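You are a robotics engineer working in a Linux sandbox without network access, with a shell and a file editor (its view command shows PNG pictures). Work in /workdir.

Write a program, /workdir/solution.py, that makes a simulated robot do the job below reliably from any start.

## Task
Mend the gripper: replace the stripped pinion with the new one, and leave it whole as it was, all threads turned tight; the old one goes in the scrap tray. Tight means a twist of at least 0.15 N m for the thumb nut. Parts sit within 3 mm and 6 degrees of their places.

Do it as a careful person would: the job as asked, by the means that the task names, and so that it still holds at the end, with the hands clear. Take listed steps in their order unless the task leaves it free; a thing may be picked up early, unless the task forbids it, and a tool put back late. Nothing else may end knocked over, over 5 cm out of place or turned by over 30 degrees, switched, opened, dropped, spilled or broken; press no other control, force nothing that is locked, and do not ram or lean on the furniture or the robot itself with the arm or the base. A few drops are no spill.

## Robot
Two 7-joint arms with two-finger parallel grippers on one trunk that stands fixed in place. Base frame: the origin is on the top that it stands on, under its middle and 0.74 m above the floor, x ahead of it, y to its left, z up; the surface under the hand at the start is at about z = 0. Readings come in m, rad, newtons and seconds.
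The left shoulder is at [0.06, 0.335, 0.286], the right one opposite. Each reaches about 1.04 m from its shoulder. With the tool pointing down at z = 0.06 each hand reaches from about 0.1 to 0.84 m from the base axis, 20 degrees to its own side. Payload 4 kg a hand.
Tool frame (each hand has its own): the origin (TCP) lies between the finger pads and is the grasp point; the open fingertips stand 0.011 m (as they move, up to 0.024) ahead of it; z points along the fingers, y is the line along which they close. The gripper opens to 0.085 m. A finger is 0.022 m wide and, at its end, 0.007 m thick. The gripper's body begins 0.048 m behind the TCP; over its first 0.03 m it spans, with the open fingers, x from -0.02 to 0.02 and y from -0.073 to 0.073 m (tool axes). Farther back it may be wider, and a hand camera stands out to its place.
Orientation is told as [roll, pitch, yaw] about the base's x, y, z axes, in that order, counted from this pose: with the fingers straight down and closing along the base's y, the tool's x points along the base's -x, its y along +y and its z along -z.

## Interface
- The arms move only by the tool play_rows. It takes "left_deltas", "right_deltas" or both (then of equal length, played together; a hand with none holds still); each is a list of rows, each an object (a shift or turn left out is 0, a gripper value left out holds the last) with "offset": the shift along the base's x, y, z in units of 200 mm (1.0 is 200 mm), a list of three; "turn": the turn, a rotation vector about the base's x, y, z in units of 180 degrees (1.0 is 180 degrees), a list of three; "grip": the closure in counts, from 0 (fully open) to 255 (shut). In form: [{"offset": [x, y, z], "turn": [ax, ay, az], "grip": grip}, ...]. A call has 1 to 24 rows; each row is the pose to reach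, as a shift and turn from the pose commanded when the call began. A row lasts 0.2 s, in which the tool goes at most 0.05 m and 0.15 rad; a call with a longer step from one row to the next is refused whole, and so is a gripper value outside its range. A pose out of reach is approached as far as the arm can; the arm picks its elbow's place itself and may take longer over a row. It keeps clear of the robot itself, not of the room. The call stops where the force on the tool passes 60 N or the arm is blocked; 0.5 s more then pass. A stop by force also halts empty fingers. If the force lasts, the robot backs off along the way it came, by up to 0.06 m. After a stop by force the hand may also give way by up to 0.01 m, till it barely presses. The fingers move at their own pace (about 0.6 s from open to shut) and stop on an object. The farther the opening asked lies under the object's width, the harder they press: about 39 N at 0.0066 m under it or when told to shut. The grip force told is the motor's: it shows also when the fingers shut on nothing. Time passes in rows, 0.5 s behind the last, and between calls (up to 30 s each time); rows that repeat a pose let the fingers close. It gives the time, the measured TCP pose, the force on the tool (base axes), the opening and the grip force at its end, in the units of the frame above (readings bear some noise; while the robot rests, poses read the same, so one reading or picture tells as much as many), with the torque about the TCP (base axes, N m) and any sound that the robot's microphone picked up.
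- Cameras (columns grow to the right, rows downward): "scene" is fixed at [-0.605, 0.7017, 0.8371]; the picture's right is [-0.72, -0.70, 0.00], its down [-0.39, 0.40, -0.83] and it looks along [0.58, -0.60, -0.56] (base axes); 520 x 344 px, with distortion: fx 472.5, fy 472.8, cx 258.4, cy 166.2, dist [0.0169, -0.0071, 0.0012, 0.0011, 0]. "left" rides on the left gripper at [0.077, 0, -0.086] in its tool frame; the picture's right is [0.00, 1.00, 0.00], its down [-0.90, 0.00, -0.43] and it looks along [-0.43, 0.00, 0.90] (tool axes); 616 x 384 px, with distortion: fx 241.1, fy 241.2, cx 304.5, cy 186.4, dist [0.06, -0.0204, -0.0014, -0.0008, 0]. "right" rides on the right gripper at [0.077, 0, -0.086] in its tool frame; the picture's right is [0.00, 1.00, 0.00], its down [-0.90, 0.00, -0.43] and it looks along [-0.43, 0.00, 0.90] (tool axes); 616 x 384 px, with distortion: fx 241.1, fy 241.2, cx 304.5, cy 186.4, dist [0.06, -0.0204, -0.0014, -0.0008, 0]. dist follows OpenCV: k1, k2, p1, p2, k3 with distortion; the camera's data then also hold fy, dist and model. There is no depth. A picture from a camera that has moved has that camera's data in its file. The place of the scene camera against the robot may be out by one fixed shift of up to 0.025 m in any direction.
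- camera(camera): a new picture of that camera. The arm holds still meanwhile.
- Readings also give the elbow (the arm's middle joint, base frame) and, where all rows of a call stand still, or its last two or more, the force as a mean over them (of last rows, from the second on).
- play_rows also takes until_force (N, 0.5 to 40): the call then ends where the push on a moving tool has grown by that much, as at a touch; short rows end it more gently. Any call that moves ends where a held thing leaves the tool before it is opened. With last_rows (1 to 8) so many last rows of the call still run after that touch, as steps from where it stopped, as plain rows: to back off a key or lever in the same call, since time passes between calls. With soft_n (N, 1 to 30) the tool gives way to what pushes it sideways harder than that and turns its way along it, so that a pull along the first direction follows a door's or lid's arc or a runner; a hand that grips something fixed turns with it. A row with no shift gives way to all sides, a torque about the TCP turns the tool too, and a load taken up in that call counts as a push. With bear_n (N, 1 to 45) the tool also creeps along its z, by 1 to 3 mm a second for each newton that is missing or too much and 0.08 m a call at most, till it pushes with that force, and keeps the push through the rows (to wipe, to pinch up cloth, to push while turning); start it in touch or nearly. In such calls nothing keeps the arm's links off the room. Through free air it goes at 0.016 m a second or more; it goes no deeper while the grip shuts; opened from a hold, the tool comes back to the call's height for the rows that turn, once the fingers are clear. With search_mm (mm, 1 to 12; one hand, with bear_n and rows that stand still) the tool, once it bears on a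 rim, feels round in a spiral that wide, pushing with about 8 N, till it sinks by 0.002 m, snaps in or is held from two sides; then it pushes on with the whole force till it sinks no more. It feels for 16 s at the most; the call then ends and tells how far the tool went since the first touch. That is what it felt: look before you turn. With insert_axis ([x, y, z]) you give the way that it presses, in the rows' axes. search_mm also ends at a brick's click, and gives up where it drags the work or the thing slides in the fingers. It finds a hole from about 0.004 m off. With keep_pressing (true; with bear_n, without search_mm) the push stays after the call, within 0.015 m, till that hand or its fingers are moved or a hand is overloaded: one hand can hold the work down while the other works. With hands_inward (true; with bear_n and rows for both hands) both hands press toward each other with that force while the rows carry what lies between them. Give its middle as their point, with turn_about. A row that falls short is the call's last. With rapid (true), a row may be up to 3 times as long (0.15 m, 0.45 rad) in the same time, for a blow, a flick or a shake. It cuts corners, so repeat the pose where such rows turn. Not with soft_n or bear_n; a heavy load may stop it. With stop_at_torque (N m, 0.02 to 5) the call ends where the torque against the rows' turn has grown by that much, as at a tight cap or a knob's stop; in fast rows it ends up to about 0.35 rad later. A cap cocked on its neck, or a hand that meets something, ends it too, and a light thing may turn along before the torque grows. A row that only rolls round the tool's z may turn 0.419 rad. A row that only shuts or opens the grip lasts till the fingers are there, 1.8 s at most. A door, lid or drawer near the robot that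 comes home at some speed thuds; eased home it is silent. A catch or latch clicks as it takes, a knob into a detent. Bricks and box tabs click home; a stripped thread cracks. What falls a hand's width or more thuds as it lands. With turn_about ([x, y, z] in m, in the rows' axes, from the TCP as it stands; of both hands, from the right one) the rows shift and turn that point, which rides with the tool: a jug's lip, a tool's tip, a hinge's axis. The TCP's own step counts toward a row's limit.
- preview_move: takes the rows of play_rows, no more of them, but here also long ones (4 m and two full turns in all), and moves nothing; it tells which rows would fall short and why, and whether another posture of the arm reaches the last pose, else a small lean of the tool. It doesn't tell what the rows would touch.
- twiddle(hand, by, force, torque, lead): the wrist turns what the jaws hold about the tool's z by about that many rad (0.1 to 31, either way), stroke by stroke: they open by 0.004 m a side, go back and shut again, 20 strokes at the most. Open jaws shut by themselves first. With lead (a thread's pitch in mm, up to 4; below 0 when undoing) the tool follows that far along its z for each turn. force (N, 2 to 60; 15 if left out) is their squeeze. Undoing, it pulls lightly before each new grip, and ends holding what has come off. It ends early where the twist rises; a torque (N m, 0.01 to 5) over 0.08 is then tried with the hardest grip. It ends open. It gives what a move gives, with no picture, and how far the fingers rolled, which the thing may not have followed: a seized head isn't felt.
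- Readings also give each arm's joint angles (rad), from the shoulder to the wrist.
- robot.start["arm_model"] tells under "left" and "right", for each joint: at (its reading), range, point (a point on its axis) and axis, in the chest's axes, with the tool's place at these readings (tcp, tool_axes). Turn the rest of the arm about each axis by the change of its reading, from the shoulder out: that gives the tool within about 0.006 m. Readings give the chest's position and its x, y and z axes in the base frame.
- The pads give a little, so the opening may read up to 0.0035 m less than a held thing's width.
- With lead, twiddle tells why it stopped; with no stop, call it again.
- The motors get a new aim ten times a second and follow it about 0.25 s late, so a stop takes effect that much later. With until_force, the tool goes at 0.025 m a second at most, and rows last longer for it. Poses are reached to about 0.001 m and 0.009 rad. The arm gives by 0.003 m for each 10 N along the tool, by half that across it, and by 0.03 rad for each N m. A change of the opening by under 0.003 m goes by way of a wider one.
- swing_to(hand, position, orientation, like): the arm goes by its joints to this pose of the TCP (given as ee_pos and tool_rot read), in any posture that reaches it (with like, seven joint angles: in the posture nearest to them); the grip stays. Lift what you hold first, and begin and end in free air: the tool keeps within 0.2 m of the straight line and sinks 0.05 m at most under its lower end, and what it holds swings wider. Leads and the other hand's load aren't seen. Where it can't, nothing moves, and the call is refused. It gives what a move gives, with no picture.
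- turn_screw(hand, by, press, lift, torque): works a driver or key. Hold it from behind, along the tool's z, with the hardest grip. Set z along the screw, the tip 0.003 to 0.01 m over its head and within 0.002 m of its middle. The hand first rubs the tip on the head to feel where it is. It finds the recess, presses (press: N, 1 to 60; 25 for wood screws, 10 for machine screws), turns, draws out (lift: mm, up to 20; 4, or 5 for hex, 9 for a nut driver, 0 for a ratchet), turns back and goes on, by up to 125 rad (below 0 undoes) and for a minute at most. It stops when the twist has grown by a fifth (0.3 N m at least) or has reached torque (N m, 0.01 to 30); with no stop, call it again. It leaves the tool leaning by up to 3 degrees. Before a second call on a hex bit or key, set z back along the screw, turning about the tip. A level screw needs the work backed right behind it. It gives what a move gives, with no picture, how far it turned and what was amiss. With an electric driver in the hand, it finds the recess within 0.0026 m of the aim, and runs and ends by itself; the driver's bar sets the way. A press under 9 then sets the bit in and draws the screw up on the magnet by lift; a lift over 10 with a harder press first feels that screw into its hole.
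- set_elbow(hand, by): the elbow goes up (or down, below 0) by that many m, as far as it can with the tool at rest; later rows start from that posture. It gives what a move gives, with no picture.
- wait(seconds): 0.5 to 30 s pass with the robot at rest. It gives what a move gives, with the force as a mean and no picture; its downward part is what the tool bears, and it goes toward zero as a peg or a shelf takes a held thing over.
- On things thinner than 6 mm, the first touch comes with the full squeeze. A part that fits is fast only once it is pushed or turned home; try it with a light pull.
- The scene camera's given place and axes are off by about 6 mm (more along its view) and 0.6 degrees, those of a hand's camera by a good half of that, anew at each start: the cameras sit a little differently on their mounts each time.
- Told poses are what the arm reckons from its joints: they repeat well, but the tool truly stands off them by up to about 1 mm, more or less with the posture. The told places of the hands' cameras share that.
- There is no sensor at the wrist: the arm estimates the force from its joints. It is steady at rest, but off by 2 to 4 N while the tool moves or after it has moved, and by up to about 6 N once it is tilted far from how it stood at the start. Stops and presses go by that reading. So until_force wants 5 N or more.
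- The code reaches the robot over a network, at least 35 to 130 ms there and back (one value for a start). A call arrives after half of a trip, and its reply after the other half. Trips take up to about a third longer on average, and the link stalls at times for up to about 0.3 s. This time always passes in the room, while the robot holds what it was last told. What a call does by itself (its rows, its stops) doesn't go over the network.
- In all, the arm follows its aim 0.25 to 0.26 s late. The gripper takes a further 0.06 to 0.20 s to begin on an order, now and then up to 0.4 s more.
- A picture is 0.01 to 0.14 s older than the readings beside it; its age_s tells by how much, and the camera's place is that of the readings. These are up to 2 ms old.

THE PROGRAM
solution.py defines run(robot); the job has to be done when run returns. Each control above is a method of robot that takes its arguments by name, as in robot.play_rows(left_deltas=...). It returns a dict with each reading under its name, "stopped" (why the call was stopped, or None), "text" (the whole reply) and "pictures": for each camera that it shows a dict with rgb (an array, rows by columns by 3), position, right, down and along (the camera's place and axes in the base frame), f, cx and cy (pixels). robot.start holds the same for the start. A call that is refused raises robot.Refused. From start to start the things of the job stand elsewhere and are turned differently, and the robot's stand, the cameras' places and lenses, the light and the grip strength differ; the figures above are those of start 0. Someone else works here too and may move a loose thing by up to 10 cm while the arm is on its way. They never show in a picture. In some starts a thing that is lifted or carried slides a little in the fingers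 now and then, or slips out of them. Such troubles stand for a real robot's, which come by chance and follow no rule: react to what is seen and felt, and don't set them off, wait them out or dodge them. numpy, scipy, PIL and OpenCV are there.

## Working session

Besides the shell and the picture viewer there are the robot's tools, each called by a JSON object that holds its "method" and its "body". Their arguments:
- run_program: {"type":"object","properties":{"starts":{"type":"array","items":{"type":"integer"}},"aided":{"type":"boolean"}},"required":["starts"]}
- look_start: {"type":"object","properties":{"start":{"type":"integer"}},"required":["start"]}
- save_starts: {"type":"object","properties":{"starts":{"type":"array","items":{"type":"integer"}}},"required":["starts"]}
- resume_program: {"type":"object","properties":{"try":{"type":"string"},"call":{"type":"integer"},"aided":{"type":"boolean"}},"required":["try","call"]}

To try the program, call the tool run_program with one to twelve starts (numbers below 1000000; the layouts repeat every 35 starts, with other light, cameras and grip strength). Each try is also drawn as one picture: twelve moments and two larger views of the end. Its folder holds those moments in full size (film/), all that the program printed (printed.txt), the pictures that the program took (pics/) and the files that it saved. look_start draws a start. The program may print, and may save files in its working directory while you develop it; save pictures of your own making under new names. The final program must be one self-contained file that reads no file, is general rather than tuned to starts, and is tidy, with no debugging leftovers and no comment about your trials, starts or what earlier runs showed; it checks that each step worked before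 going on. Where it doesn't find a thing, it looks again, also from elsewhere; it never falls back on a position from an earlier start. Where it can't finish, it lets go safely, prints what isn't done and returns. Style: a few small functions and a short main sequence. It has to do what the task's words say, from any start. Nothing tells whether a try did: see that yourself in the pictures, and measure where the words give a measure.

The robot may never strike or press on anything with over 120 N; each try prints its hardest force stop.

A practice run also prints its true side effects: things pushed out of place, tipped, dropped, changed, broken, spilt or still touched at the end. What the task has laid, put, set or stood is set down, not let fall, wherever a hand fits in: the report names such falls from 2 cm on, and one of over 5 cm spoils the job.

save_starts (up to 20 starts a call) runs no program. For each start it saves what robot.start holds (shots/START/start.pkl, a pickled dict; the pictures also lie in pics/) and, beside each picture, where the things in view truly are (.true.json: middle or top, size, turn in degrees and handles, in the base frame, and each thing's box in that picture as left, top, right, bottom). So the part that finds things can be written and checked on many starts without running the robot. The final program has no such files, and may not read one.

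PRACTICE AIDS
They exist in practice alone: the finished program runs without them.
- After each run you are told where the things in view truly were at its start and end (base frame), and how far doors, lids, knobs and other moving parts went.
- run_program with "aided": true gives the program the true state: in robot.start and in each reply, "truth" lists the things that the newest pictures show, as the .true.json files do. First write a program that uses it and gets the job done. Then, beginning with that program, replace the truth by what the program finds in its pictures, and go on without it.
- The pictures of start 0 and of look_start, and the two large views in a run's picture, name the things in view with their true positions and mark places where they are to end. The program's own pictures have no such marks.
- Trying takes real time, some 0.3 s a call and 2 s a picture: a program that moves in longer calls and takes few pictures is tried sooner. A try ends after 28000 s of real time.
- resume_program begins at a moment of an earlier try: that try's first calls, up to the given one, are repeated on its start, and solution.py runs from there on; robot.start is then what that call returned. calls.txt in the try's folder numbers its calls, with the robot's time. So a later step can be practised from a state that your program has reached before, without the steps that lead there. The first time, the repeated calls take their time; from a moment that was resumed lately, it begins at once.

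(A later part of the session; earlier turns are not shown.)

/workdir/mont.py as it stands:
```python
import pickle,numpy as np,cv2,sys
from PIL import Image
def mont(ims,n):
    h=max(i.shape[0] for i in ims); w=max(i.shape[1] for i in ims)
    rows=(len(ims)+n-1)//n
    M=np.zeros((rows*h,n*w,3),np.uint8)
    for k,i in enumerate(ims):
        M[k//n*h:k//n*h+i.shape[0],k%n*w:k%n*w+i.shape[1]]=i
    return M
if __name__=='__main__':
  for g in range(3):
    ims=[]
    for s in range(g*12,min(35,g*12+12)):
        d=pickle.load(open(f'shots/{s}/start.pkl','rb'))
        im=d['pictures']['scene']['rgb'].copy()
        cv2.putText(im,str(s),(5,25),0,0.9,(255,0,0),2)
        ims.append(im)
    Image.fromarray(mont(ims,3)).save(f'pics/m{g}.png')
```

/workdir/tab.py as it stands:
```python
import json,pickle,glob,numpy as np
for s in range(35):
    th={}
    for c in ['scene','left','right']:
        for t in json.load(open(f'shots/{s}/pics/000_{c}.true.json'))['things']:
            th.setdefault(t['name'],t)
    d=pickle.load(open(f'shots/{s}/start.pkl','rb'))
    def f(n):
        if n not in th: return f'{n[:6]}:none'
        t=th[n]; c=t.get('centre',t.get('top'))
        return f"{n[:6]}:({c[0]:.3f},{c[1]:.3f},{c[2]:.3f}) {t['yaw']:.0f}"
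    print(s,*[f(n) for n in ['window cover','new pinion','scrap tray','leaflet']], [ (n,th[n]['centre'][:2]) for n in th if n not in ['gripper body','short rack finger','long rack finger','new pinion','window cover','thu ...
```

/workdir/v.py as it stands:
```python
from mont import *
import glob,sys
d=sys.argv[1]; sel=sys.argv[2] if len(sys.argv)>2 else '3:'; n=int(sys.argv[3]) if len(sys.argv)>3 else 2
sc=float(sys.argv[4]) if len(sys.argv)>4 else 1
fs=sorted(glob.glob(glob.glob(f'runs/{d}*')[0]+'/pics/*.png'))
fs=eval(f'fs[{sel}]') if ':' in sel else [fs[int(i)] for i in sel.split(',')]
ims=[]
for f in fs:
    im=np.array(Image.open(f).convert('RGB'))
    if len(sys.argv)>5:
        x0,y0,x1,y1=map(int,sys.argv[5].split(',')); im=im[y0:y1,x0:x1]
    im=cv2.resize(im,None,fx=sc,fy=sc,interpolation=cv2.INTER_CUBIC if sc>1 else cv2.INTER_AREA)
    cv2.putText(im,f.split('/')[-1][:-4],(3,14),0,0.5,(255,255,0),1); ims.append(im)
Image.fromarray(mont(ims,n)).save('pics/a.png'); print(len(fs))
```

```bash
cd /workdir && cat e13.py && cat e12.py && ls runs && python3 tab.py | cut -c1-260 | head -40 && cat shots/3/pics/000_scene.true.json | head -c 2500
```

```text
def run(robot):
    arms = {h: Arm(robot, h) for h in SIDE}
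    D = []
    b = truth(robot.start, 'window cover')[0]; o = np.array([*b['centre'][:2], 0]); yaw = np.radians(b['yaw'])
    h = 'left' if o[1] < 0.05 or o[0] > 0.3 else 'right'; k = 'right' if h == 'left' else 'left'
    a = arms[h]
    for x in arms.values(): x.move([x.p[0], x.p[1], 0.37]); x.sync()
    def go(h, p, yaw, sw=0):
        q = posture(h, np.array(p), rot([0, 0, yaw]), sw)[0]; arms[h].swing(p, [0, 0, yaw], q)
    def shot(tag):
        r = robot.camera(camera=h)
        D.append(dict(tag=tag, pic=r['pictures'][h], truth=r['truth'], p=a.get('ee_pos'), rpy=a.get('tool_rot'), w=a.get('gripper_width'), cmd=(a.p.copy(), a.R.copy()), q=a.get('joint angles')))
    if o[0] < 0.3: go(k, [0.30, SIDE[k]*0.5, 0.40], np.pi + SIDE[k]*0.6)
    go(h, [0.30, SIDE[h]*0.19, 0.40], np.pi); shot('far')
    d = o - SHOULDER*[1, SIDE[h], 1]; az = np.arctan2(d[1], d[0]) + np.pi
    go(h, [o[0], o[1], 0.37], az, 0.2); shot('high')
    psi = yaw + np.pi*np.round((az - yaw)/np.pi)
    for dpsi, z, w in ((0, .11, .085), (0, .16, .052), (0, .10, .036), (0, .10, .028)):
        R = rot([0, 0, psi + dpsi]); a.move(o + z*Z - 0.03*R[:, 0], R, grip=G(w)); a.rows([{}]*2); shot('view')
    for dpsi in (-1.5, 0, 1.5):
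        R = rot([0, 0, az + dpsi]); a.move(o + .11*Z - 0.03*R[:, 0], R, grip=G(.085)); shot('view')
    R = rot([0, 0, psi]); a.move(o + .13*Z, R); shot('servo')
    for target in (o + .085*Z, o + .085*Z + 0.027*R[:, 0]):
        a.move(target); shot('servo')
        for i in range(3):
            e = target - np.array(a.get('ee_pos'))
            a.move(a.p + e); shot('corr')
    pickle.dump(D, open('D.pkl', 'wb'))
def run(robot):
    arms = {h: Arm(robot, h) for h in SIDE}
    T = list(robot.start['truth'])
    for h, a in arms.items():
        a.move([a.p[0], a.p[1], 0.37]); a.sync()
    order = sorted(SIDE, key=lambda h: SIDE[h] * arms[h].p[1])
    def go(h, p, yaw, pitch=0, sw=0):
        s = SIDE[h]; p = np.array([p[0], s*p[1], p[2]]); rpy = [0, pitch, s*yaw]
        q = posture(h, p, rot(rpy), sw)[0]
        try: arms[h].swing(p, rpy, q)
        except robot.Refused as e: print('refused', h, p, e); return
        if arms[h].last['stopped']: print(arms[h].last['stopped'])
        T.extend(robot.camera(camera=h)['truth'])
    for h in order: go(h, [0.30, 0.19, 0.40], np.pi)
    for h in order: go(h, [0.14, 0.17, 0.42], np.pi, -0.15)
    T.extend(robot.camera(camera='scene')['truth'])
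    pickle.dump(T, open('truth.pkl', 'wb'))
002_start1
004_start3
005_start3
006_start3
007_start3
008_start3
009_start3
010_start3
011_start3
012_start3
013_start3
014_start12
014_start30
014_start7
014_start9
015_start111
015_start146
015_start32
015_start33
015_start40
015_start41
015_start5
015_start6
015_start67
015_start68
015_start75
015_start76
016_start0
016_start11
016_start12
016_start17
016_start2
016_start21
016_start23
016_start25
016_start27
016_start28
016_start7
016_start9
017_start13
017_start15
017_start19
017_start20
017_start30
017_start31
017_start34
017_start4
018_start0
018_start10
018_start14
018_start16
018_start29
018_start8
0 window:(0.200,-0.062,0.036) -78 new pi:(0.154,-0.287,0.012) 72 scrap :(0.020,0.184,0.004) -87 leafle:(0.460,-0.137,0.133) -84 [('calculator', [0.483, 0.45])] L [0.4367, 0.1425, 0.3162] R [0.4698, -0.2739, 0.3357] [-0.605   0.7017  0.8371]
1 window:(0.141,-0.133,0.036) -125 new pi:(0.234,-0.378,0.012) -138 scrap :(0.153,0.062,0.004) -78 leafle:(0.436,-0.194,0.133) -77 [('hex key set', [0.504, -0.64])] L [0.376, -0.0102, 0.2498] R [0.3939, -0.4614, 0.3422] [-0.219   0.3263  0.7661]
2 window:(0.279,0.464,0.036) -179 new pi:(0.267,0.247,0.012) -9 scrap :(0.601,0.442,0.004) -103 leafle:(0.459,0.094,0.133) -144 [] L [0.4889, 0.5119, 0.3075] R [0.3737, 0.0422, 0.3516] [0.5619 1.1025 0.6571]
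3 window:(0.364,0.341,0.036) -116 new pi:(0.196,0.199,0.012) 78 scrap :(0.445,0.562,0.004) -128 leafle:(0.529,0.172,0.133) -139 [] L [0.4372, 0.6435, 0.3328] R [0.3721, 0.054, 0.2839] [0.7151 1.3202 0.7291]
4 window:(0.167,-0.061,0.036) -16 new pi:(0.064,-0.229,0.012) 130 scrap :(0.286,0.169,0.004) -100 leafle:(0.398,-0.213,0.133) -88 [('hex key set', [0.504, -0.64]), ('calculator', [0.484, 0.45])] L [0.4432, 0.122, 0.3039] R [0.5165, -0.3558, 0.253] [-0.1859  0.
5 window:(0.171,-0.139,0.036) -65 new pi:(0.213,0.088,0.012) 137 scrap :(0.029,0.147,0.004) -118 leafle:(0.386,-0.018,0.133) -91 [('hex key set', [0.504, -0.54]), ('safety goggles', [0.594, -0.95])] L [0.3761, -0.0087, 0.3412] R [0.4346, -0.6151, 0.2483] [-0.5
6 window:(0.217,-0.207,0.036) -101 new pi:(0.200,-0.073,0.012) -5 scrap :(0.151,0.113,0.004) -108 leafle:(0.462,-0.072,0.133) -92 [('hex key set', [0.504, -0.64])] L [0.3762, -0.004, 0.254] R [0.4529, -0.6, 0.2552] [-0.3259  0.3852  1.1673]
7 window:(0.169,0.149,0.036) 76 new pi:none scrap :(0.243,-0.083,0.004) 61 leafle:none [] L [0.457, 0.5978, 0.2923] R [0.3763, 0.0029, 0.2629] [ 0.643  -0.7326  0.8314]
8 window:(0.164,-0.062,0.036) -89 new pi:(0.106,-0.206,0.012) 70 scrap :(0.196,0.187,0.015) -101 leafle:(0.445,-0.111,0.133) -84 [('calculator', [0.483, 0.45]), ('hex key set', [0.504, -0.64])] L [0.4507, 0.0898, 0.2497] R [0.5629, -0.2771, 0.2481] [-0.2888  0
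9 window:(0.202,-0.221,0.036) -112 new pi:(-0.050,-0.495,0.012) 118 scrap :(0.170,0.008,0.004) -93 leafle:(0.440,-0.414,0.133) -93 [] L [0.3696, -0.0727, 0.3292] R [0.4447, -0.4942, 0.3505] [-0.1902  0.341   0.6232]
10 window:(0.171,-0.013,0.036) -66 new pi:(0.113,-0.167,0.012) 75 scrap :(0.185,0.182,0.004) -119 leafle:(0.421,-0.112,0.133) -87 [('calculator', [0.484, 0.45])] L [0.4997, 0.2123, 0.2535] R [0.4431, -0.1232, 0.3268] [-0.0935  0.368   0.8296]
11 window:(0.197,0.202,0.036) 113 new pi:(0.066,0.127,0.012) 123 scrap :(0.235,-0.098,0.004) 107 leafle:none [] L [0.4088, 0.4754, 0.3112] R [0.3762, 0.009, 0.3367] [ 0.4528 -0.3985  0.7485]
12 window:(0.192,-0.073,0.036) 147 new pi:(-0.094,0.016,0.012) -53 scrap :(0.177,-0.387,0.004) 87 leafle:none [] L [0.3714, -0.0589, 0.3422] R [0.4418, -0.5286, 0.278] [ 0.7191 -0.8927  0.3586]
13 window:(0.095,-0.155,0.036) -161 new pi:(-0.057,-0.246,0.012) -53 scrap :(0.091,0.149,0.004) -69 leafle:(0.379,-0.075,0.133) -83 [('hex key set', [0.454, -0.69])] L [0.5423, -0.0329, 0.317] R [0.3681, -0.5077, 0.3359] [-0.1007 -0.2122  0.9904]
14 window:(0.189,-0.020,0.036) -115 new pi:(0.022,-0.214,0.012) 42 scrap :(0.214,0.259,0.004) -91 leafle:(0.444,-0.023,0.133) -84 [('calculator', [0.483, 0.55])] L [0.3824, 0.255, 0.3297] R [0.4376, -0.1405, 0.2996] [-0.2414 -0.4847  0.5823]
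15 window:(0.166,-0.090,0.036) -123 new pi:(0.068,-0.223,0.012) 31 scrap :(0.136,0.105,0.004) 168 leafle:(0.401,0.088,0.133) -88 [('hex key set', [0.504, -0.54])] L [0.5435, -0.0063, 0.2968] R [0.4797, -0.385, 0.2762] [-0.2288 -0.539   0.7211]
16 window:(0.175,-0.065,0.036) -140 new pi:(0.073,-0.202,0.012) 112 scrap :(0.245,0.288,0.004) -72 leafle:(0.449,-0.052,0.133) -101 [('hex key set', [0.504, -0.54])] L [0.4386, 0.1375, 0.3507] R [0.4878, -0.2395, 0.304] [-0.3478 -0.3197  0.7178]
17 window:(0.233,0.166,0.036) 86 new pi:(0.046,0.246,0.012) 136 scrap :(0.136,-0.158,0.004) 110 leafle:none [] L [0.414, 0.6287, 0.2647] R [0.376, 0.0085, 0.3344] [ 0.8187 -0.4499  1.0635]
18 window:(0.172,-0.171,0.036) -65 new pi:(0.208,-0.394,0.012) -127 scrap :(0.151,0.077,0.004) -82 leafle:(0.470,-0.184,0.133) -84 [('hex key set', [0.504, -0.74])] L [0.3749, -0.0305, 0.2703] R [0.4084, -0.4711, 0.2935] [-0.138   0.5067  0.5883]
19 window:(0.206,-0.139,0.036) -47 new pi:(0.029,-0.131,0.012) -6 scrap :none leafle:(0.463,-0.058,0.133) -87 [('hex key set', [0.504, -0.64])] L [0.543, 0.0198, 0.3214] R [0.4102, -0.4915, 0.3019] [-0.1048  0.4103  0.7945]
20 window:(0.128,-0.160,0.036) -54 new pi:(-0.022,-0.137,0.012) 78 scrap :(0.018,0.148,0.004) -103 leafle:(0.341,-0.185,0.133) -88 [('hex key set', [0.454, -0.69])] L [0.3766, -0.0064, 0.2759] R [0.4865, -0.5393, 0.2668] [-0.2418  0.4972  0.7565]
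21 window:(0.164,0.167,0.036) 95 new pi:(0.012,0.100,0.012) 61 scrap :(0.164,-0.095,0.004) 85 leafle:none [] L [0.4379, 0.5795, 0.2444] R [0.3716, 0.061, 0.2774] [0.3901 0.2617 1.0348]
22 window:(0.126,-0.147,0.036) -99 new pi:(0.279,-0.244,0.012) 178 scrap :(0.220,0.179,0.004) -82 leafle:(0.437,-0.094,0.133) -82 [('hex key set', [0.504, -0.64])] L [0.5354, -0.0912, 0.2514] R [0.4258, -0.4598, 0.3296] [-0.0558 -0.1483  1.0069]
23 window:(0.249,-0.175,0.036) 89 new pi:(0.171,-0.317,0.012) 51 scrap :(0.323,-0.420,0.004) 112 leafle:none [] L [0.376, -0.0036, 0.349] R [0.4145, -0.5881, 0.298] [ 0.4911 -0.5258  1.2653]
24 window:(0.179,-0.154,0.036) -173 new pi:(0.267,-0.339,0.012) 111 scrap :(0.147,0.039,0.004) -83 leafle:(0.428,-0.055,0.133) -107 [('hex key set', [0.504, -0.69])] L [0.3764, -0.0036, 0.2688] R [0.3602, -0.5136, 0.35] [-0.1932 -0.2064  0.9511]
25 window:(0.169,0.079,0.036) -109 new pi:(-0.097,0.120,0.012) -90 scrap :(0.390,0.416,0.004) -159 leafle:(0.459,0.022,0.133) -141 [] L [0.465, 0.5464, 0.3248] R [0.3754, 0.0281, 0.3455] [-0.8882  0.1732  1.2888]
26 window:(0.166,-0.188,0.036) -102 new pi:(0.227,-0.350,0.012) 89 scrap :(0.193,0.205,0.004) -114 leafle:(0.414,-0.191,0.133) -75 [('hex key set', [0.504, -0.64])] L [0.3751, -0.0322, 0.2522] R [0.4087, -0.5456, 0.3516] [-0.5452  0.2411  0.6561]
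27 window:(0.184,0.127,0.036) 150 new pi:(-0.042,0.310,0.012) -3 scrap :(0.206,-0.074,0.004) 101 leafle:none [] L [0.4664, 0.5008, 0.3341] R [0.3762, 0.0104, 0.3109] [ 0.5549 -0.4652  0.6418]
28 window:(0.166,0.024,0.036) 119 new pi:(0.191,0.253,0.012) -174 scrap :(0.036,-0.162,0.004) 100 leafle:none [] L [0.483, 0.2481, 0.32] R [0.4261, -0.1729, 0.325] [ 0.6045 -0.7448  0.9502]
29 window:(0.192,-0.020,0.036) -70 new pi:(0.233,-0.221,0.012) 55 scrap :(0.057,0.183,0.004) -124 leafle:(0.444,-0.035,0.133) -95 [('calculator', [0.483, 0.45])] L [0.4984, 0.2169, 0.2725] R [0.4407, -0.1327, 0.2812] [-0.2527  0.4838  0.7334]
30 window:(0.052,0.157,0.036) 107 new pi:none scrap :(0.018,-0.143,0.004) 111 leafle:none [] L [0.4227, 0.6428, 0.2924] R [0.3761, 0.0018, 0.3124] [ 0.5805 -0.4564  0.6891]
31 window:(0.226,0.109,0.036) 51 new pi:(0.012,0.096,0.012) 165 scrap :(0.131,-0.108,0.004) 108 leafle:none [] L [0.4868, 0.5061, 0.3274] R [0.3752, -0.0295, 0.3193] [ 0.5814 -0.4923  0.6425]
32 window:(0.339,0.338,0.036) -119 new pi:(0.267,0.208,0.012) 157 scrap :(0.451,0.549,0.004) -129 leafle:(0.565,0.184,0.133) -141 [] L [0.415, 0.4696, 0.3366] R [0.374, 0.0435, 0.3214] [0.5453 1.1636 1.0385]
33 window:(0.312,0.348,0.036) -138 new pi:(0.260,0.207,0.012) -33 scrap :(0.465,0.576,0.004) -105 leafle:(0.574,0.134,0.133) -142 [] L [0.4267, 0.4711, 0.3209] R [0.373, 0.049, 0.3401] [0.5097 0.9897 0.7724]
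34 window:(0.184,-0.062,0.036) -148 new pi:(0.047,-0.097,0.012) -168 scrap :(0.124,0.147,0.004) -67 leafle:(0.459,0.092,0.133) -87 [('hex key set', [0.504, -0.54])] L [0.5898, 0.0919, 0.2707] R [0.4345, -0.3264, 0.2966] [-0.0878  0.31    0.8625]
{"time_s": 0.0, "things": [{"name": "gripper body", "centre": [0.37, 0.338, 0.025], "size": [0.14, 0.113, 0.05], "yaw": -116.0, "tilt": 0, "foot_top_z": [0.0, 0.05], "box": [218, 166, 263, 207]}, {"name": "short rack finger", "centre": [0.306, 0.347, 0.025], "size": [0.073, 0.083, 0.01], "yaw": -116.0, "tilt": 0, "foot_top_z": [0.02, 0.03], "box": [251, 170, 280, 188]}, {"name": "long rack finger", "centre": [0.341, 0.374, 0.025], "size": [0.073, 0.122, 0.01], "yaw": -116.0, "tilt": 0, "foot_top_z": [0.02, 0.03], "box": [230, 179, 279, 197]}, {"name": "new pinion", "centre": [0.196, 0.199, 0.012], "size": [0.035, 0.035, 0.024], "yaw": 78.0, "tilt": 0, "foot_top_z": [0.0, 0.024], "box": [272, 145, 284, 155]}, {"name": "window cover", "centre": [0.364, 0.341, 0.036], "size": [0.086, 0.046, 0.009], "yaw": -116.0, "tilt": 0, "foot_top_z": [0.031, 0.04], "box": [232, 169, 253, 190]}, {"name": "thumb nut", "centre": [0.375, 0.365, 0.047], "size": [0.024, 0.024, 0.014], "yaw": -116.0, "tilt": 0, "foot_top_z": [0.04, 0.054], "box": [237, 176, 247, 185]}, {"name": "thumb nut", "centre": [0.352, 0.317, 0.047], "size": [0.024, 0.024, 0.014], "yaw": -116.0, "tilt": 0, "foot_top_z": [0.04, 0.054], "box": [239, 165, 248, 174]}, {"name": "stripped pinion", "centre": [0.364, 0.341, 0.032], "size": [0.035, 0.035, 0.024], "yaw": -116.0, "tilt": 0, "foot_top_z": [0.02, 0.044]}, {"name": "scrap tray", "top": [0.445, 0.562, 0.004], "size": [0.12, 0.09], "yaw": -128.0}, {"name": "leaflet", "centre": [0.529, 0.172, 0.133], "size": [0.42, 0.193, 0.265],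 "yaw": -139.0, "tilt": 0, "foot_top_z": [0.0, 0.265], "box": [77, 54, 233, 223]}, {"name": "scrap tray", "centre": [0.445, 0.562, 0.015], "size": [0.13, 0.1, 0.03], "yaw": -128.0, "tilt": 0, "foot_top_z": [0.0, 0.03], "box": [213, 220, 273, 274]}]}
```

View /workdir/start0/pics/000_scene.png

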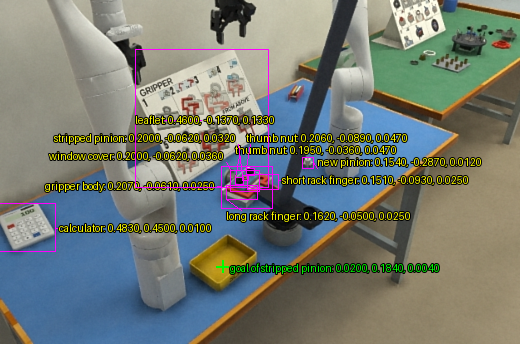

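```bash
cd /workdir && ls runs/010_start3/pics runs/011_start3/pics runs/012_start3/pics runs/013_start3/pics runs/007_start3/pics && python3 v.py 007 3: 3 0.8 && cat e5.py | head -80
```

```text
runs/007_start3/pics:
000_left.json
000_left.png
000_right.json
000_right.png
000_scene.json
000_scene.png
002_left.json
002_left.png
012_left.json
012_left.png
037_left.json
037_left.png
041_left.json
041_left.png
048_left.json
048_left.png
049_left.json
049_left.png
058_left.json
058_left.png
079_left.json
079_left.png
083_left.json
083_left.png
089_left.json
089_left.png
092_left.json
092_left.png

runs/010_start3/pics:
094_left.json
094_left.png
110_left.json
110_left.png
114_left.json
114_left.png
120_left.json
120_left.png
124_left.json
124_left.png
126_left.json
126_left.png
129_left.json
129_left.png
133_left.json
133_left.png
140_left.json
140_left.png
143_left.json
143_left.png
146_left.json
146_left.png
148_left.json
148_left.png

runs/011_start3/pics:
094_left.json
094_left.png
102_left.json
102_left.png
105_left.json
105_left.png
111_left.json
111_left.png
115_left.json
115_left.png
120_left.json
120_left.png
127_left.json
127_left.png
132_right.json
132_right.png
134_right.json
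134_right.png
137_right.json
137_right.png
139_right.json
139_right.png
142_right.json
142_right.png
145_right.json
145_right.png
147_right.json
147_right.png

runs/012_start3/pics:
143_right.json
143_right.png
156_left.json
156_left.png
161_left.json
161_left.png
164_left.json
164_left.png
167_left.json
167_left.png
174_left.json
174_left.png
176_left.json
176_left.png
182_left.json
182_left.png
189_left.json
189_left.png
191_left.json
191_left.png
194_left.json
194_left.png

runs/013_start3/pics:
195_left.json
195_left.png
198_left.json
198_left.png
201_left.json
201_left.png
204_left.json
204_left.png
207_left.json
207_left.png
209_left.json
209_left.png
211_left.json
211_left.png
11
def run(robot):
    o, u, v, yaw = frame(robot.start)
    o = np.array([0.3615, 0.344, 0])
    a = Arm(robot, 'left')
    b = Arm(robot, 'right'); b.move(b.p + [0, -0.3, 0.05])
    a.move(a.p + 0.05*Z)
    a.swing(o + 0.16*Z, [0, 0, yaw], [0,0.2,0,2.2,0,0.7,-1.5])
    psi = yaw - np.pi/2
    R = rot([0, 0, yaw])
    for w in (0.016, 0.046):
        a.move(o + 0.1*v - 0.05*u + 0.1*Z, R, grip=G(w)); a.move(a.p - 0.07*Z); a.move(a.p - 0.015*Z, step=0.002, until_force=5); a.show('table'); a.move(a.p + 0.08*Z)
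    a.move(o + 0.1*Z, R, grip=G(0.058))
    a.move(o + 0.055*Z, step=0.01, until_force=8); a.show()
    r = robot.camera(camera='left')
    a.grip(G(0.040)); a.show()
    a.move(o + 0.075*Z, step=0.003); a.show()
    a.move(o + 0.09*Z); r = robot.camera(camera='left'); print(tr(r, 'window cover', 'gripper body'))
    park = o + 0.10*v - 0.05*u
    a.move(park + 0.09*Z); a.move(park + 0.035*Z); a.move(park + 0.018*Z, step=0.003, until_force=6); a.show('down')
    a.grip(G(0.058)); a.move(a.p + 0.08*Z); r = robot.camera(camera='left'); print(tr(r, 'window cover', 'gripper body', 'stripped pinion'))
    a.grip(0)
    look(robot, a, o + 0.03*Z, psi, 0.15); a.show()
    a.move(o + 0.075*Z, rot([0,0,psi])); robot.camera(camera='left'); a.show()
    a.move(o + 0.075*Z, R, grip=G(0.03))
    a.move(o + 0.058*Z, step=0.005, until_force=8); a.show(); robot.camera(camera='left')
    a.grip(G(0.010)); a.show()
    a.move(o + 0.085*Z, step=0.003); a.show()
    a.move(o + 0.1*Z); r = robot.camera(camera='left'); print(tr(r, 'short rack finger', 'long rack finger', 'gripper body', 'stripped pinion'))
    t = np.array([0.445, 0.562, 0.004])
    a.move(t + 0.1*Z); a.move(t + 0.05*Z); a.move(t + 0.03*Z, step=0.003, until_force=6); a.show('down')
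    a.grip(G(0.03)); a.move(a.p + 0.08*Z); robot.camera(camera='left')
    a.move(o + 0.12*Z, grip=0)
    look(robot, a, o + 0.03*Z, psi, 0.15); a.show()
    a.move(o + 0.075*Z, rot([0,0,psi])); robot.camera(camera='left'); a.show()
    a.move(o + 0.075*Z, R); r = robot.camera(camera='left')
    print(tr(r, 'short rack finger', 'long rack finger', 'gripper body', 'stripped pinion'))
```

View /workdir/pics/a.png

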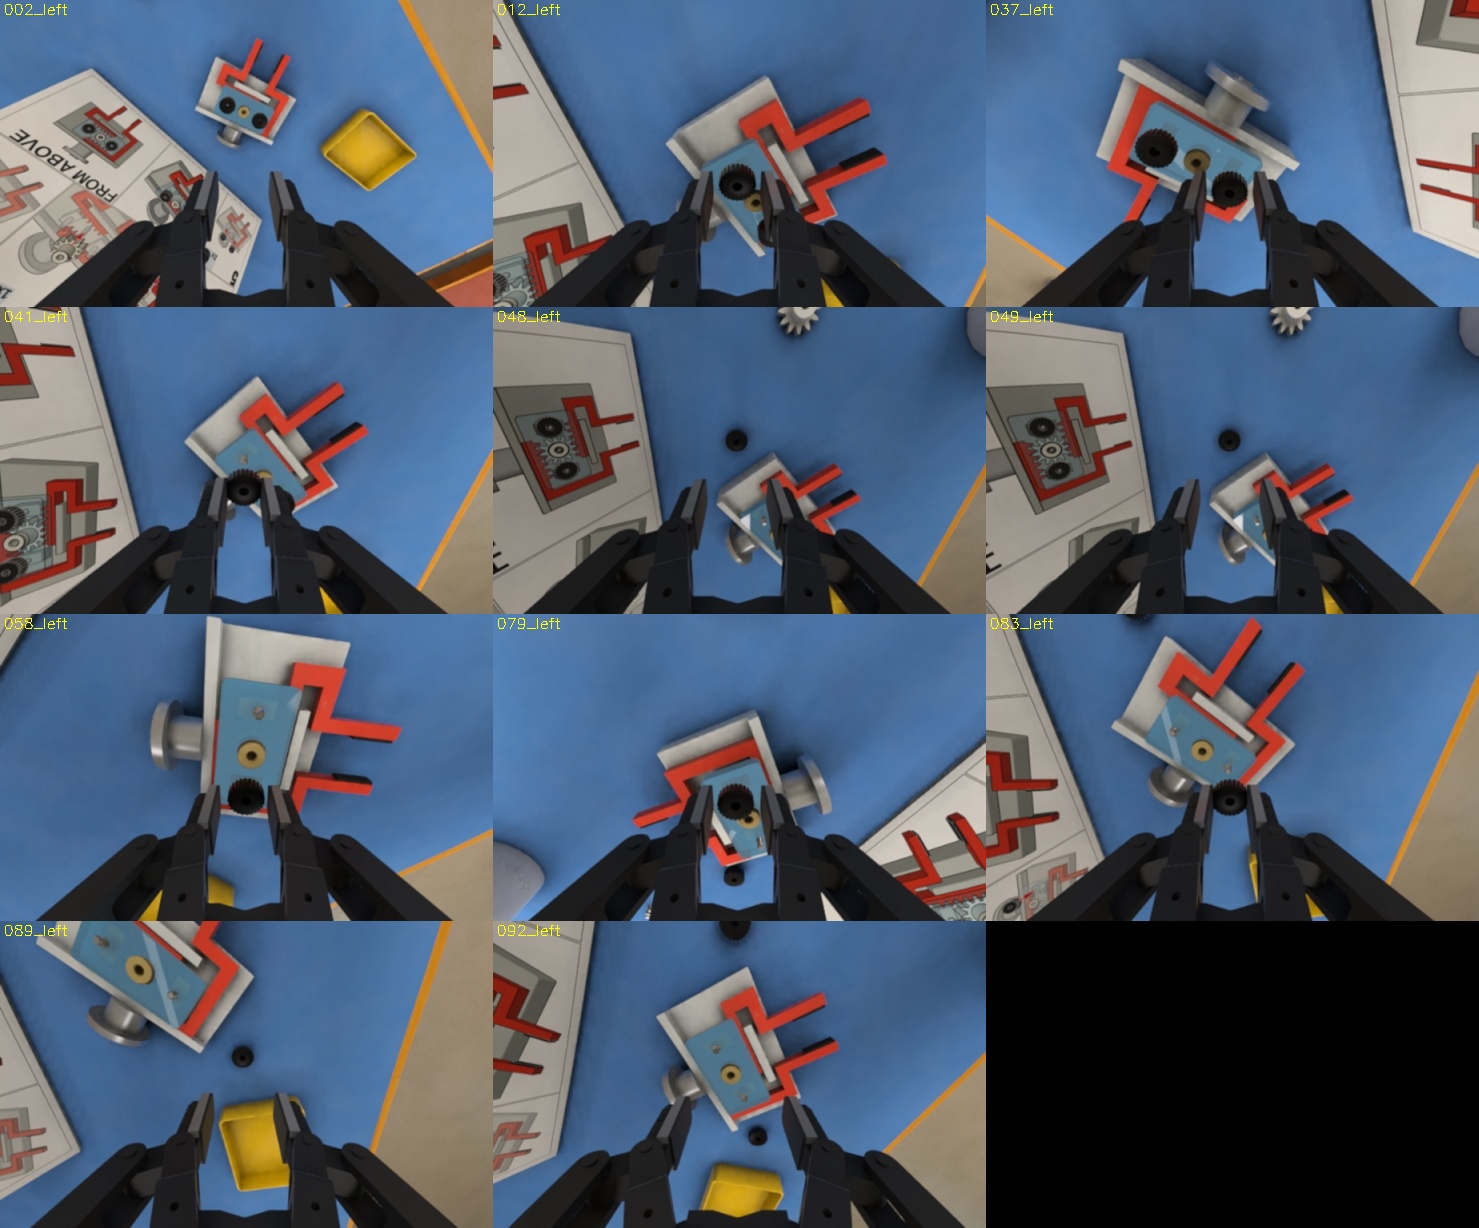

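```bash
cd /workdir && python3 v.py 010 0: 3 0.8 && cp pics/a.png pics/b.png && python3 v.py 012 0: 3 0.8 && cat e8.py e9.py e10.py | head -150; cat lib0.py
```

```text
12
11
def run(robot):
    yaw = np.radians(-86); u = np.array([np.cos(yaw), np.sin(yaw), 0]); v = np.array([-np.sin(yaw), np.cos(yaw), 0])
    o = np.array([0.3612, 0.344, 0]); R = rot([0, 0, yaw])
    a = Arm(robot, 'left'); b = Arm(robot, 'right')
    P = lambda *n: print(tr(robot.camera(camera='left'), *n))
    b.move(b.p + [-0.01, -0.02, 0.02]); s = np.array([0.37, 0.22, 0])
    b.move(s + 0.09*Z, R); b.move(s + 0.042*Z); b.move(s + 0.03*Z, step=0.003, until_force=6); b.show(); b.grip(G(0.03)); b.move(s + 0.15*Z); b.move([0.37, -0.1, 0.3])
    a.move(s + 0.12*Z, R, grip=G(0.028)); a.move(s + 0.0356*Z); a.grip(255); a.move(s + 0.09*Z); P('new pinion')
    a.move(o + 0.09*Z); a.move(o + 0.075*Z); a.show()
    a.move(o + 0.053*Z, step=0.002, until_force=6); a.show('insert'); P('new pinion', 'gripper body', 'short rack finger', 'long rack finger')
    if a.p[2] > 0.058:
        r = a.rows([{}]*3, bear_n=8, search_mm=4); a.show(); print(extra(r)); a.sync()
        P('new pinion', 'gripper body', 'short rack finger', 'long rack finger')
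    a.grip(G(0.028)); a.move(o + 0.09*Z); P('new pinion', 'gripper body', 'short rack finger', 'long rack finger')
    park = np.array([0.458, 0.4008, 0])
    a.move(park + 0.08*Z, grip=G(0.056)); a.move(park + 0.0235*Z); a.grip(255); a.show(); a.move(park + 0.085*Z)
    a.move(o + 0.085*Z); a.move(o + 0.075*Z); P('window cover'); a.show()
    a.move(o + 0.051*Z, step=0.002, until_force=6); a.show('cover'); P('window cover', 'gripper body')
    if a.p[2] > 0.057:
        r = a.rows([{}]*3, bear_n=8, search_mm=4); a.show(); print(extra(r)); a.sync()
    a.move(a.p + 0.001*Z); a.grip(G(0.052)); a.move(o + 0.1*Z); P('window cover', 'gripper body')
    n = np.array([0.3705, 0.454, 0])
    a.move(n + 0.09*Z, grip=G(0.034)); a.move(n + 0.030*Z); a.grip(255); a.show(); a.move(n + 0.09*Z)
    st = o - 0.027*u
    a.move(st + 0.09*Z); a.move(st + 0.082*Z); P('thumb nut')
    a.move(st + 0.070*Z, step=0.001, until_force=5); a.show('nut'); P('thumb nut', 'gripper body')
    a.last = robot.twiddle(hand='left', by=6, force=20, lead=1.0, torque=0.22); a.show(); print(extra(a.last)); P('thumb nut', 'gripper body')
def run(robot):
    a = Arm(robot, 'left')
    P = lambda *n: print(tr(robot.camera(camera='left'), *n))
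    for i in range(6):
        a.last = robot.twiddle(hand='left', by=31, force=15, lead=1.0, torque=0.25); a.show(); print(extra(a.last), a.get('joint angles')); P('thumb nut', 'gripper body')
        if a.last['stopped']: break
    a.sync()
    a.grip(255); a.show()
    for i in range(3):
        r = a.rows([dict(turn=[0, 0, -0.02*k/np.pi]) for k in range(1, 4)] + [dict(turn=[0, 0, -0.06/np.pi])]*2); a.show(); P('thumb nut', 'gripper body')
def run(robot):
    arms = {h: Arm(robot, h) for h in SIDE}
    for h, a in arms.items(): a.move([a.p[0], a.p[1], 0.42])
    order = sorted(SIDE, key=lambda h: -SIDE[h] * arms[h].p[1])
    def go(h, p, yaw, pitch=0, sw=0):
        s = SIDE[h]; p = np.array([p[0], s*p[1], p[2]]); rpy = [0, pitch, s*yaw]
        q = posture(h, p, rot(rpy), sw)[0]
        try: arms[h].swing(p, rpy, q)
        except robot.Refused as e: print('refused', h, p, e); return
        print(h, p, np.round(q, 2), np.round(arms[h].get('joint angles'), 2), arms[h].last['time'], arms[h].last['stopped'])
        robot.camera(camera=h)
    for h in order: go(h, [0.36, 0.25, 0.42], np.pi)
    for h in order: go(h, [0.12, 0.62, 0.42], -np.pi/2 - 0.2)
    for h in order: go(h, [-0.2, 0.5, 0.42], -0.6)
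    robot.camera(camera='scene')
import numpy as np, cv2, pickle
from scipy.spatial.transform import Rotation as Rot
R0 = np.diag([-1.0, 1.0, -1.0])
def rot(rpy): return Rot.from_euler('xyz', rpy).as_matrix() @ R0
class Arm:
    def __init__(s, robot, hand):
        s.robot, s.hand = robot, hand
        s.last = robot.start
        s.p = np.array(s.get('ee_pos')); s.R = rot(s.get('tool_rot'))
    def get(s, k): return s.last[s.hand + '_' + k]
    def sync(s):
        s.p = np.array(s.get('ee_pos')); s.R = rot(s.get('tool_rot'))
    def rows(s, rows, **kw):
        s.last = s.robot.play_rows(**{s.hand + '_deltas': rows}, **kw)
        return s.last
    def move(s, p=None, R=None, grip=None, step=0.045, astep=0.14, **kw):
        p = s.p if p is None else np.array(p, float); R = s.R if R is None else R
        d = p - s.p; w = Rot.from_matrix(R @ s.R.T).as_rotvec()
        n = max(1, int(np.ceil(max(np.linalg.norm(d) / step, np.linalg.norm(w) / astep))))
        done = 0
        while done < n:
            m = min(24, n - done)
            rows = [dict(offset=list(d * k / n / 0.2), turn=list(w * k / n / np.pi)) for k in range(1, m + 1)]
            if grip is not None:
                for r in rows: r['grip'] = grip
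            r = s.rows(rows, **kw)
            done += m
            short = [v for k, v in r.items() if 'out of reach' in k]
            if short: print('SHORT', short)
            if r['stopped'] or short:
                s.sync(); return r
        s.p, s.R = p, R
        return r
    def swing(s, p, rpy, like=None):
        s.last = s.robot.swing_to(hand=s.hand, position=[float(x) for x in p], orientation=[float(x) for x in rpy], **({'like': [float(x) for x in like]} if like is not None else {}))
        s.p, s.R = np.array(p, float), rot(rpy)
    def grip(s, g): return s.rows([dict(grip=g)])
    def show(s, tag=''):
        r = s.last
        print(tag, 't', r['time'], 'pos', s.get('ee_pos'), 'rot', s.get('tool_rot'), 'F', s.get('contact_force'), 'M', s.get('moment'), 'w', s.get('gripper_width'), 'gf', s.get('grip_force'), 'stop', (r['stopped'] or '')[:70])
def truth(r, name): return [t for t in r.get('truth', []) if t['name'] == name]
def G(w): return int(np.clip(round(255*(1-w/0.085)), 0, 255))
Z = np.array([0, 0, 1.])
def extra(r):
    return {k: v for k, v in r.items() if not k.startswith(('left_', 'right_', 'chest')) and k not in ('text', 'truth', 'pictures')}
def frame(r):
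    c = truth(r, 'stripped pinion')[0] if not truth(r, 'gripper body') else None
    b = truth(r, 'gripper body')[0]
    yaw = np.radians(b['yaw'])
    u = np.array([np.cos(yaw), np.sin(yaw), 0]); v = np.array([-np.sin(yaw), np.cos(yaw), 0])
    return np.array([*b['centre'][:2], 0]) - 0.0067*v, u, v, yaw
def spin(a, by, dz=0.0, pre=None, post=None, **kw):
    n = int(np.ceil(abs(by) / 0.41))
    rows = [dict(grip=pre)] if pre is not None else []
    rows += [dict(turn=[0, 0, by * k / n / np.pi], offset=[0, 0, dz * k / n / 0.2]) for k in range(1, n + 1)]
    if post is not None: rows.append(dict(rows[-1], grip=post))
    r = a.rows(rows, **kw)
    a.R = Rot.from_rotvec([0, 0, by]).as_matrix() @ a.R; a.p = a.p + dz * Z
    if r['stopped']: a.sync()
    return r
def tr(r, *names): return [(t['name'][:5], t['centre'], t['yaw'], t['tilt']) for t in r['truth'] if t['name'] in names and 'centre' in t]

def look(robot, a, target, psi, d=0.13, tilt=0.44):
    R = rot([0, tilt, psi]); ax = R @ np.array([-0.43, 0, 0.903])
    a.move(target - d*ax - R @ np.array([0.077, 0, -0.086]), R)
    return robot.camera(camera=a.hand)
```

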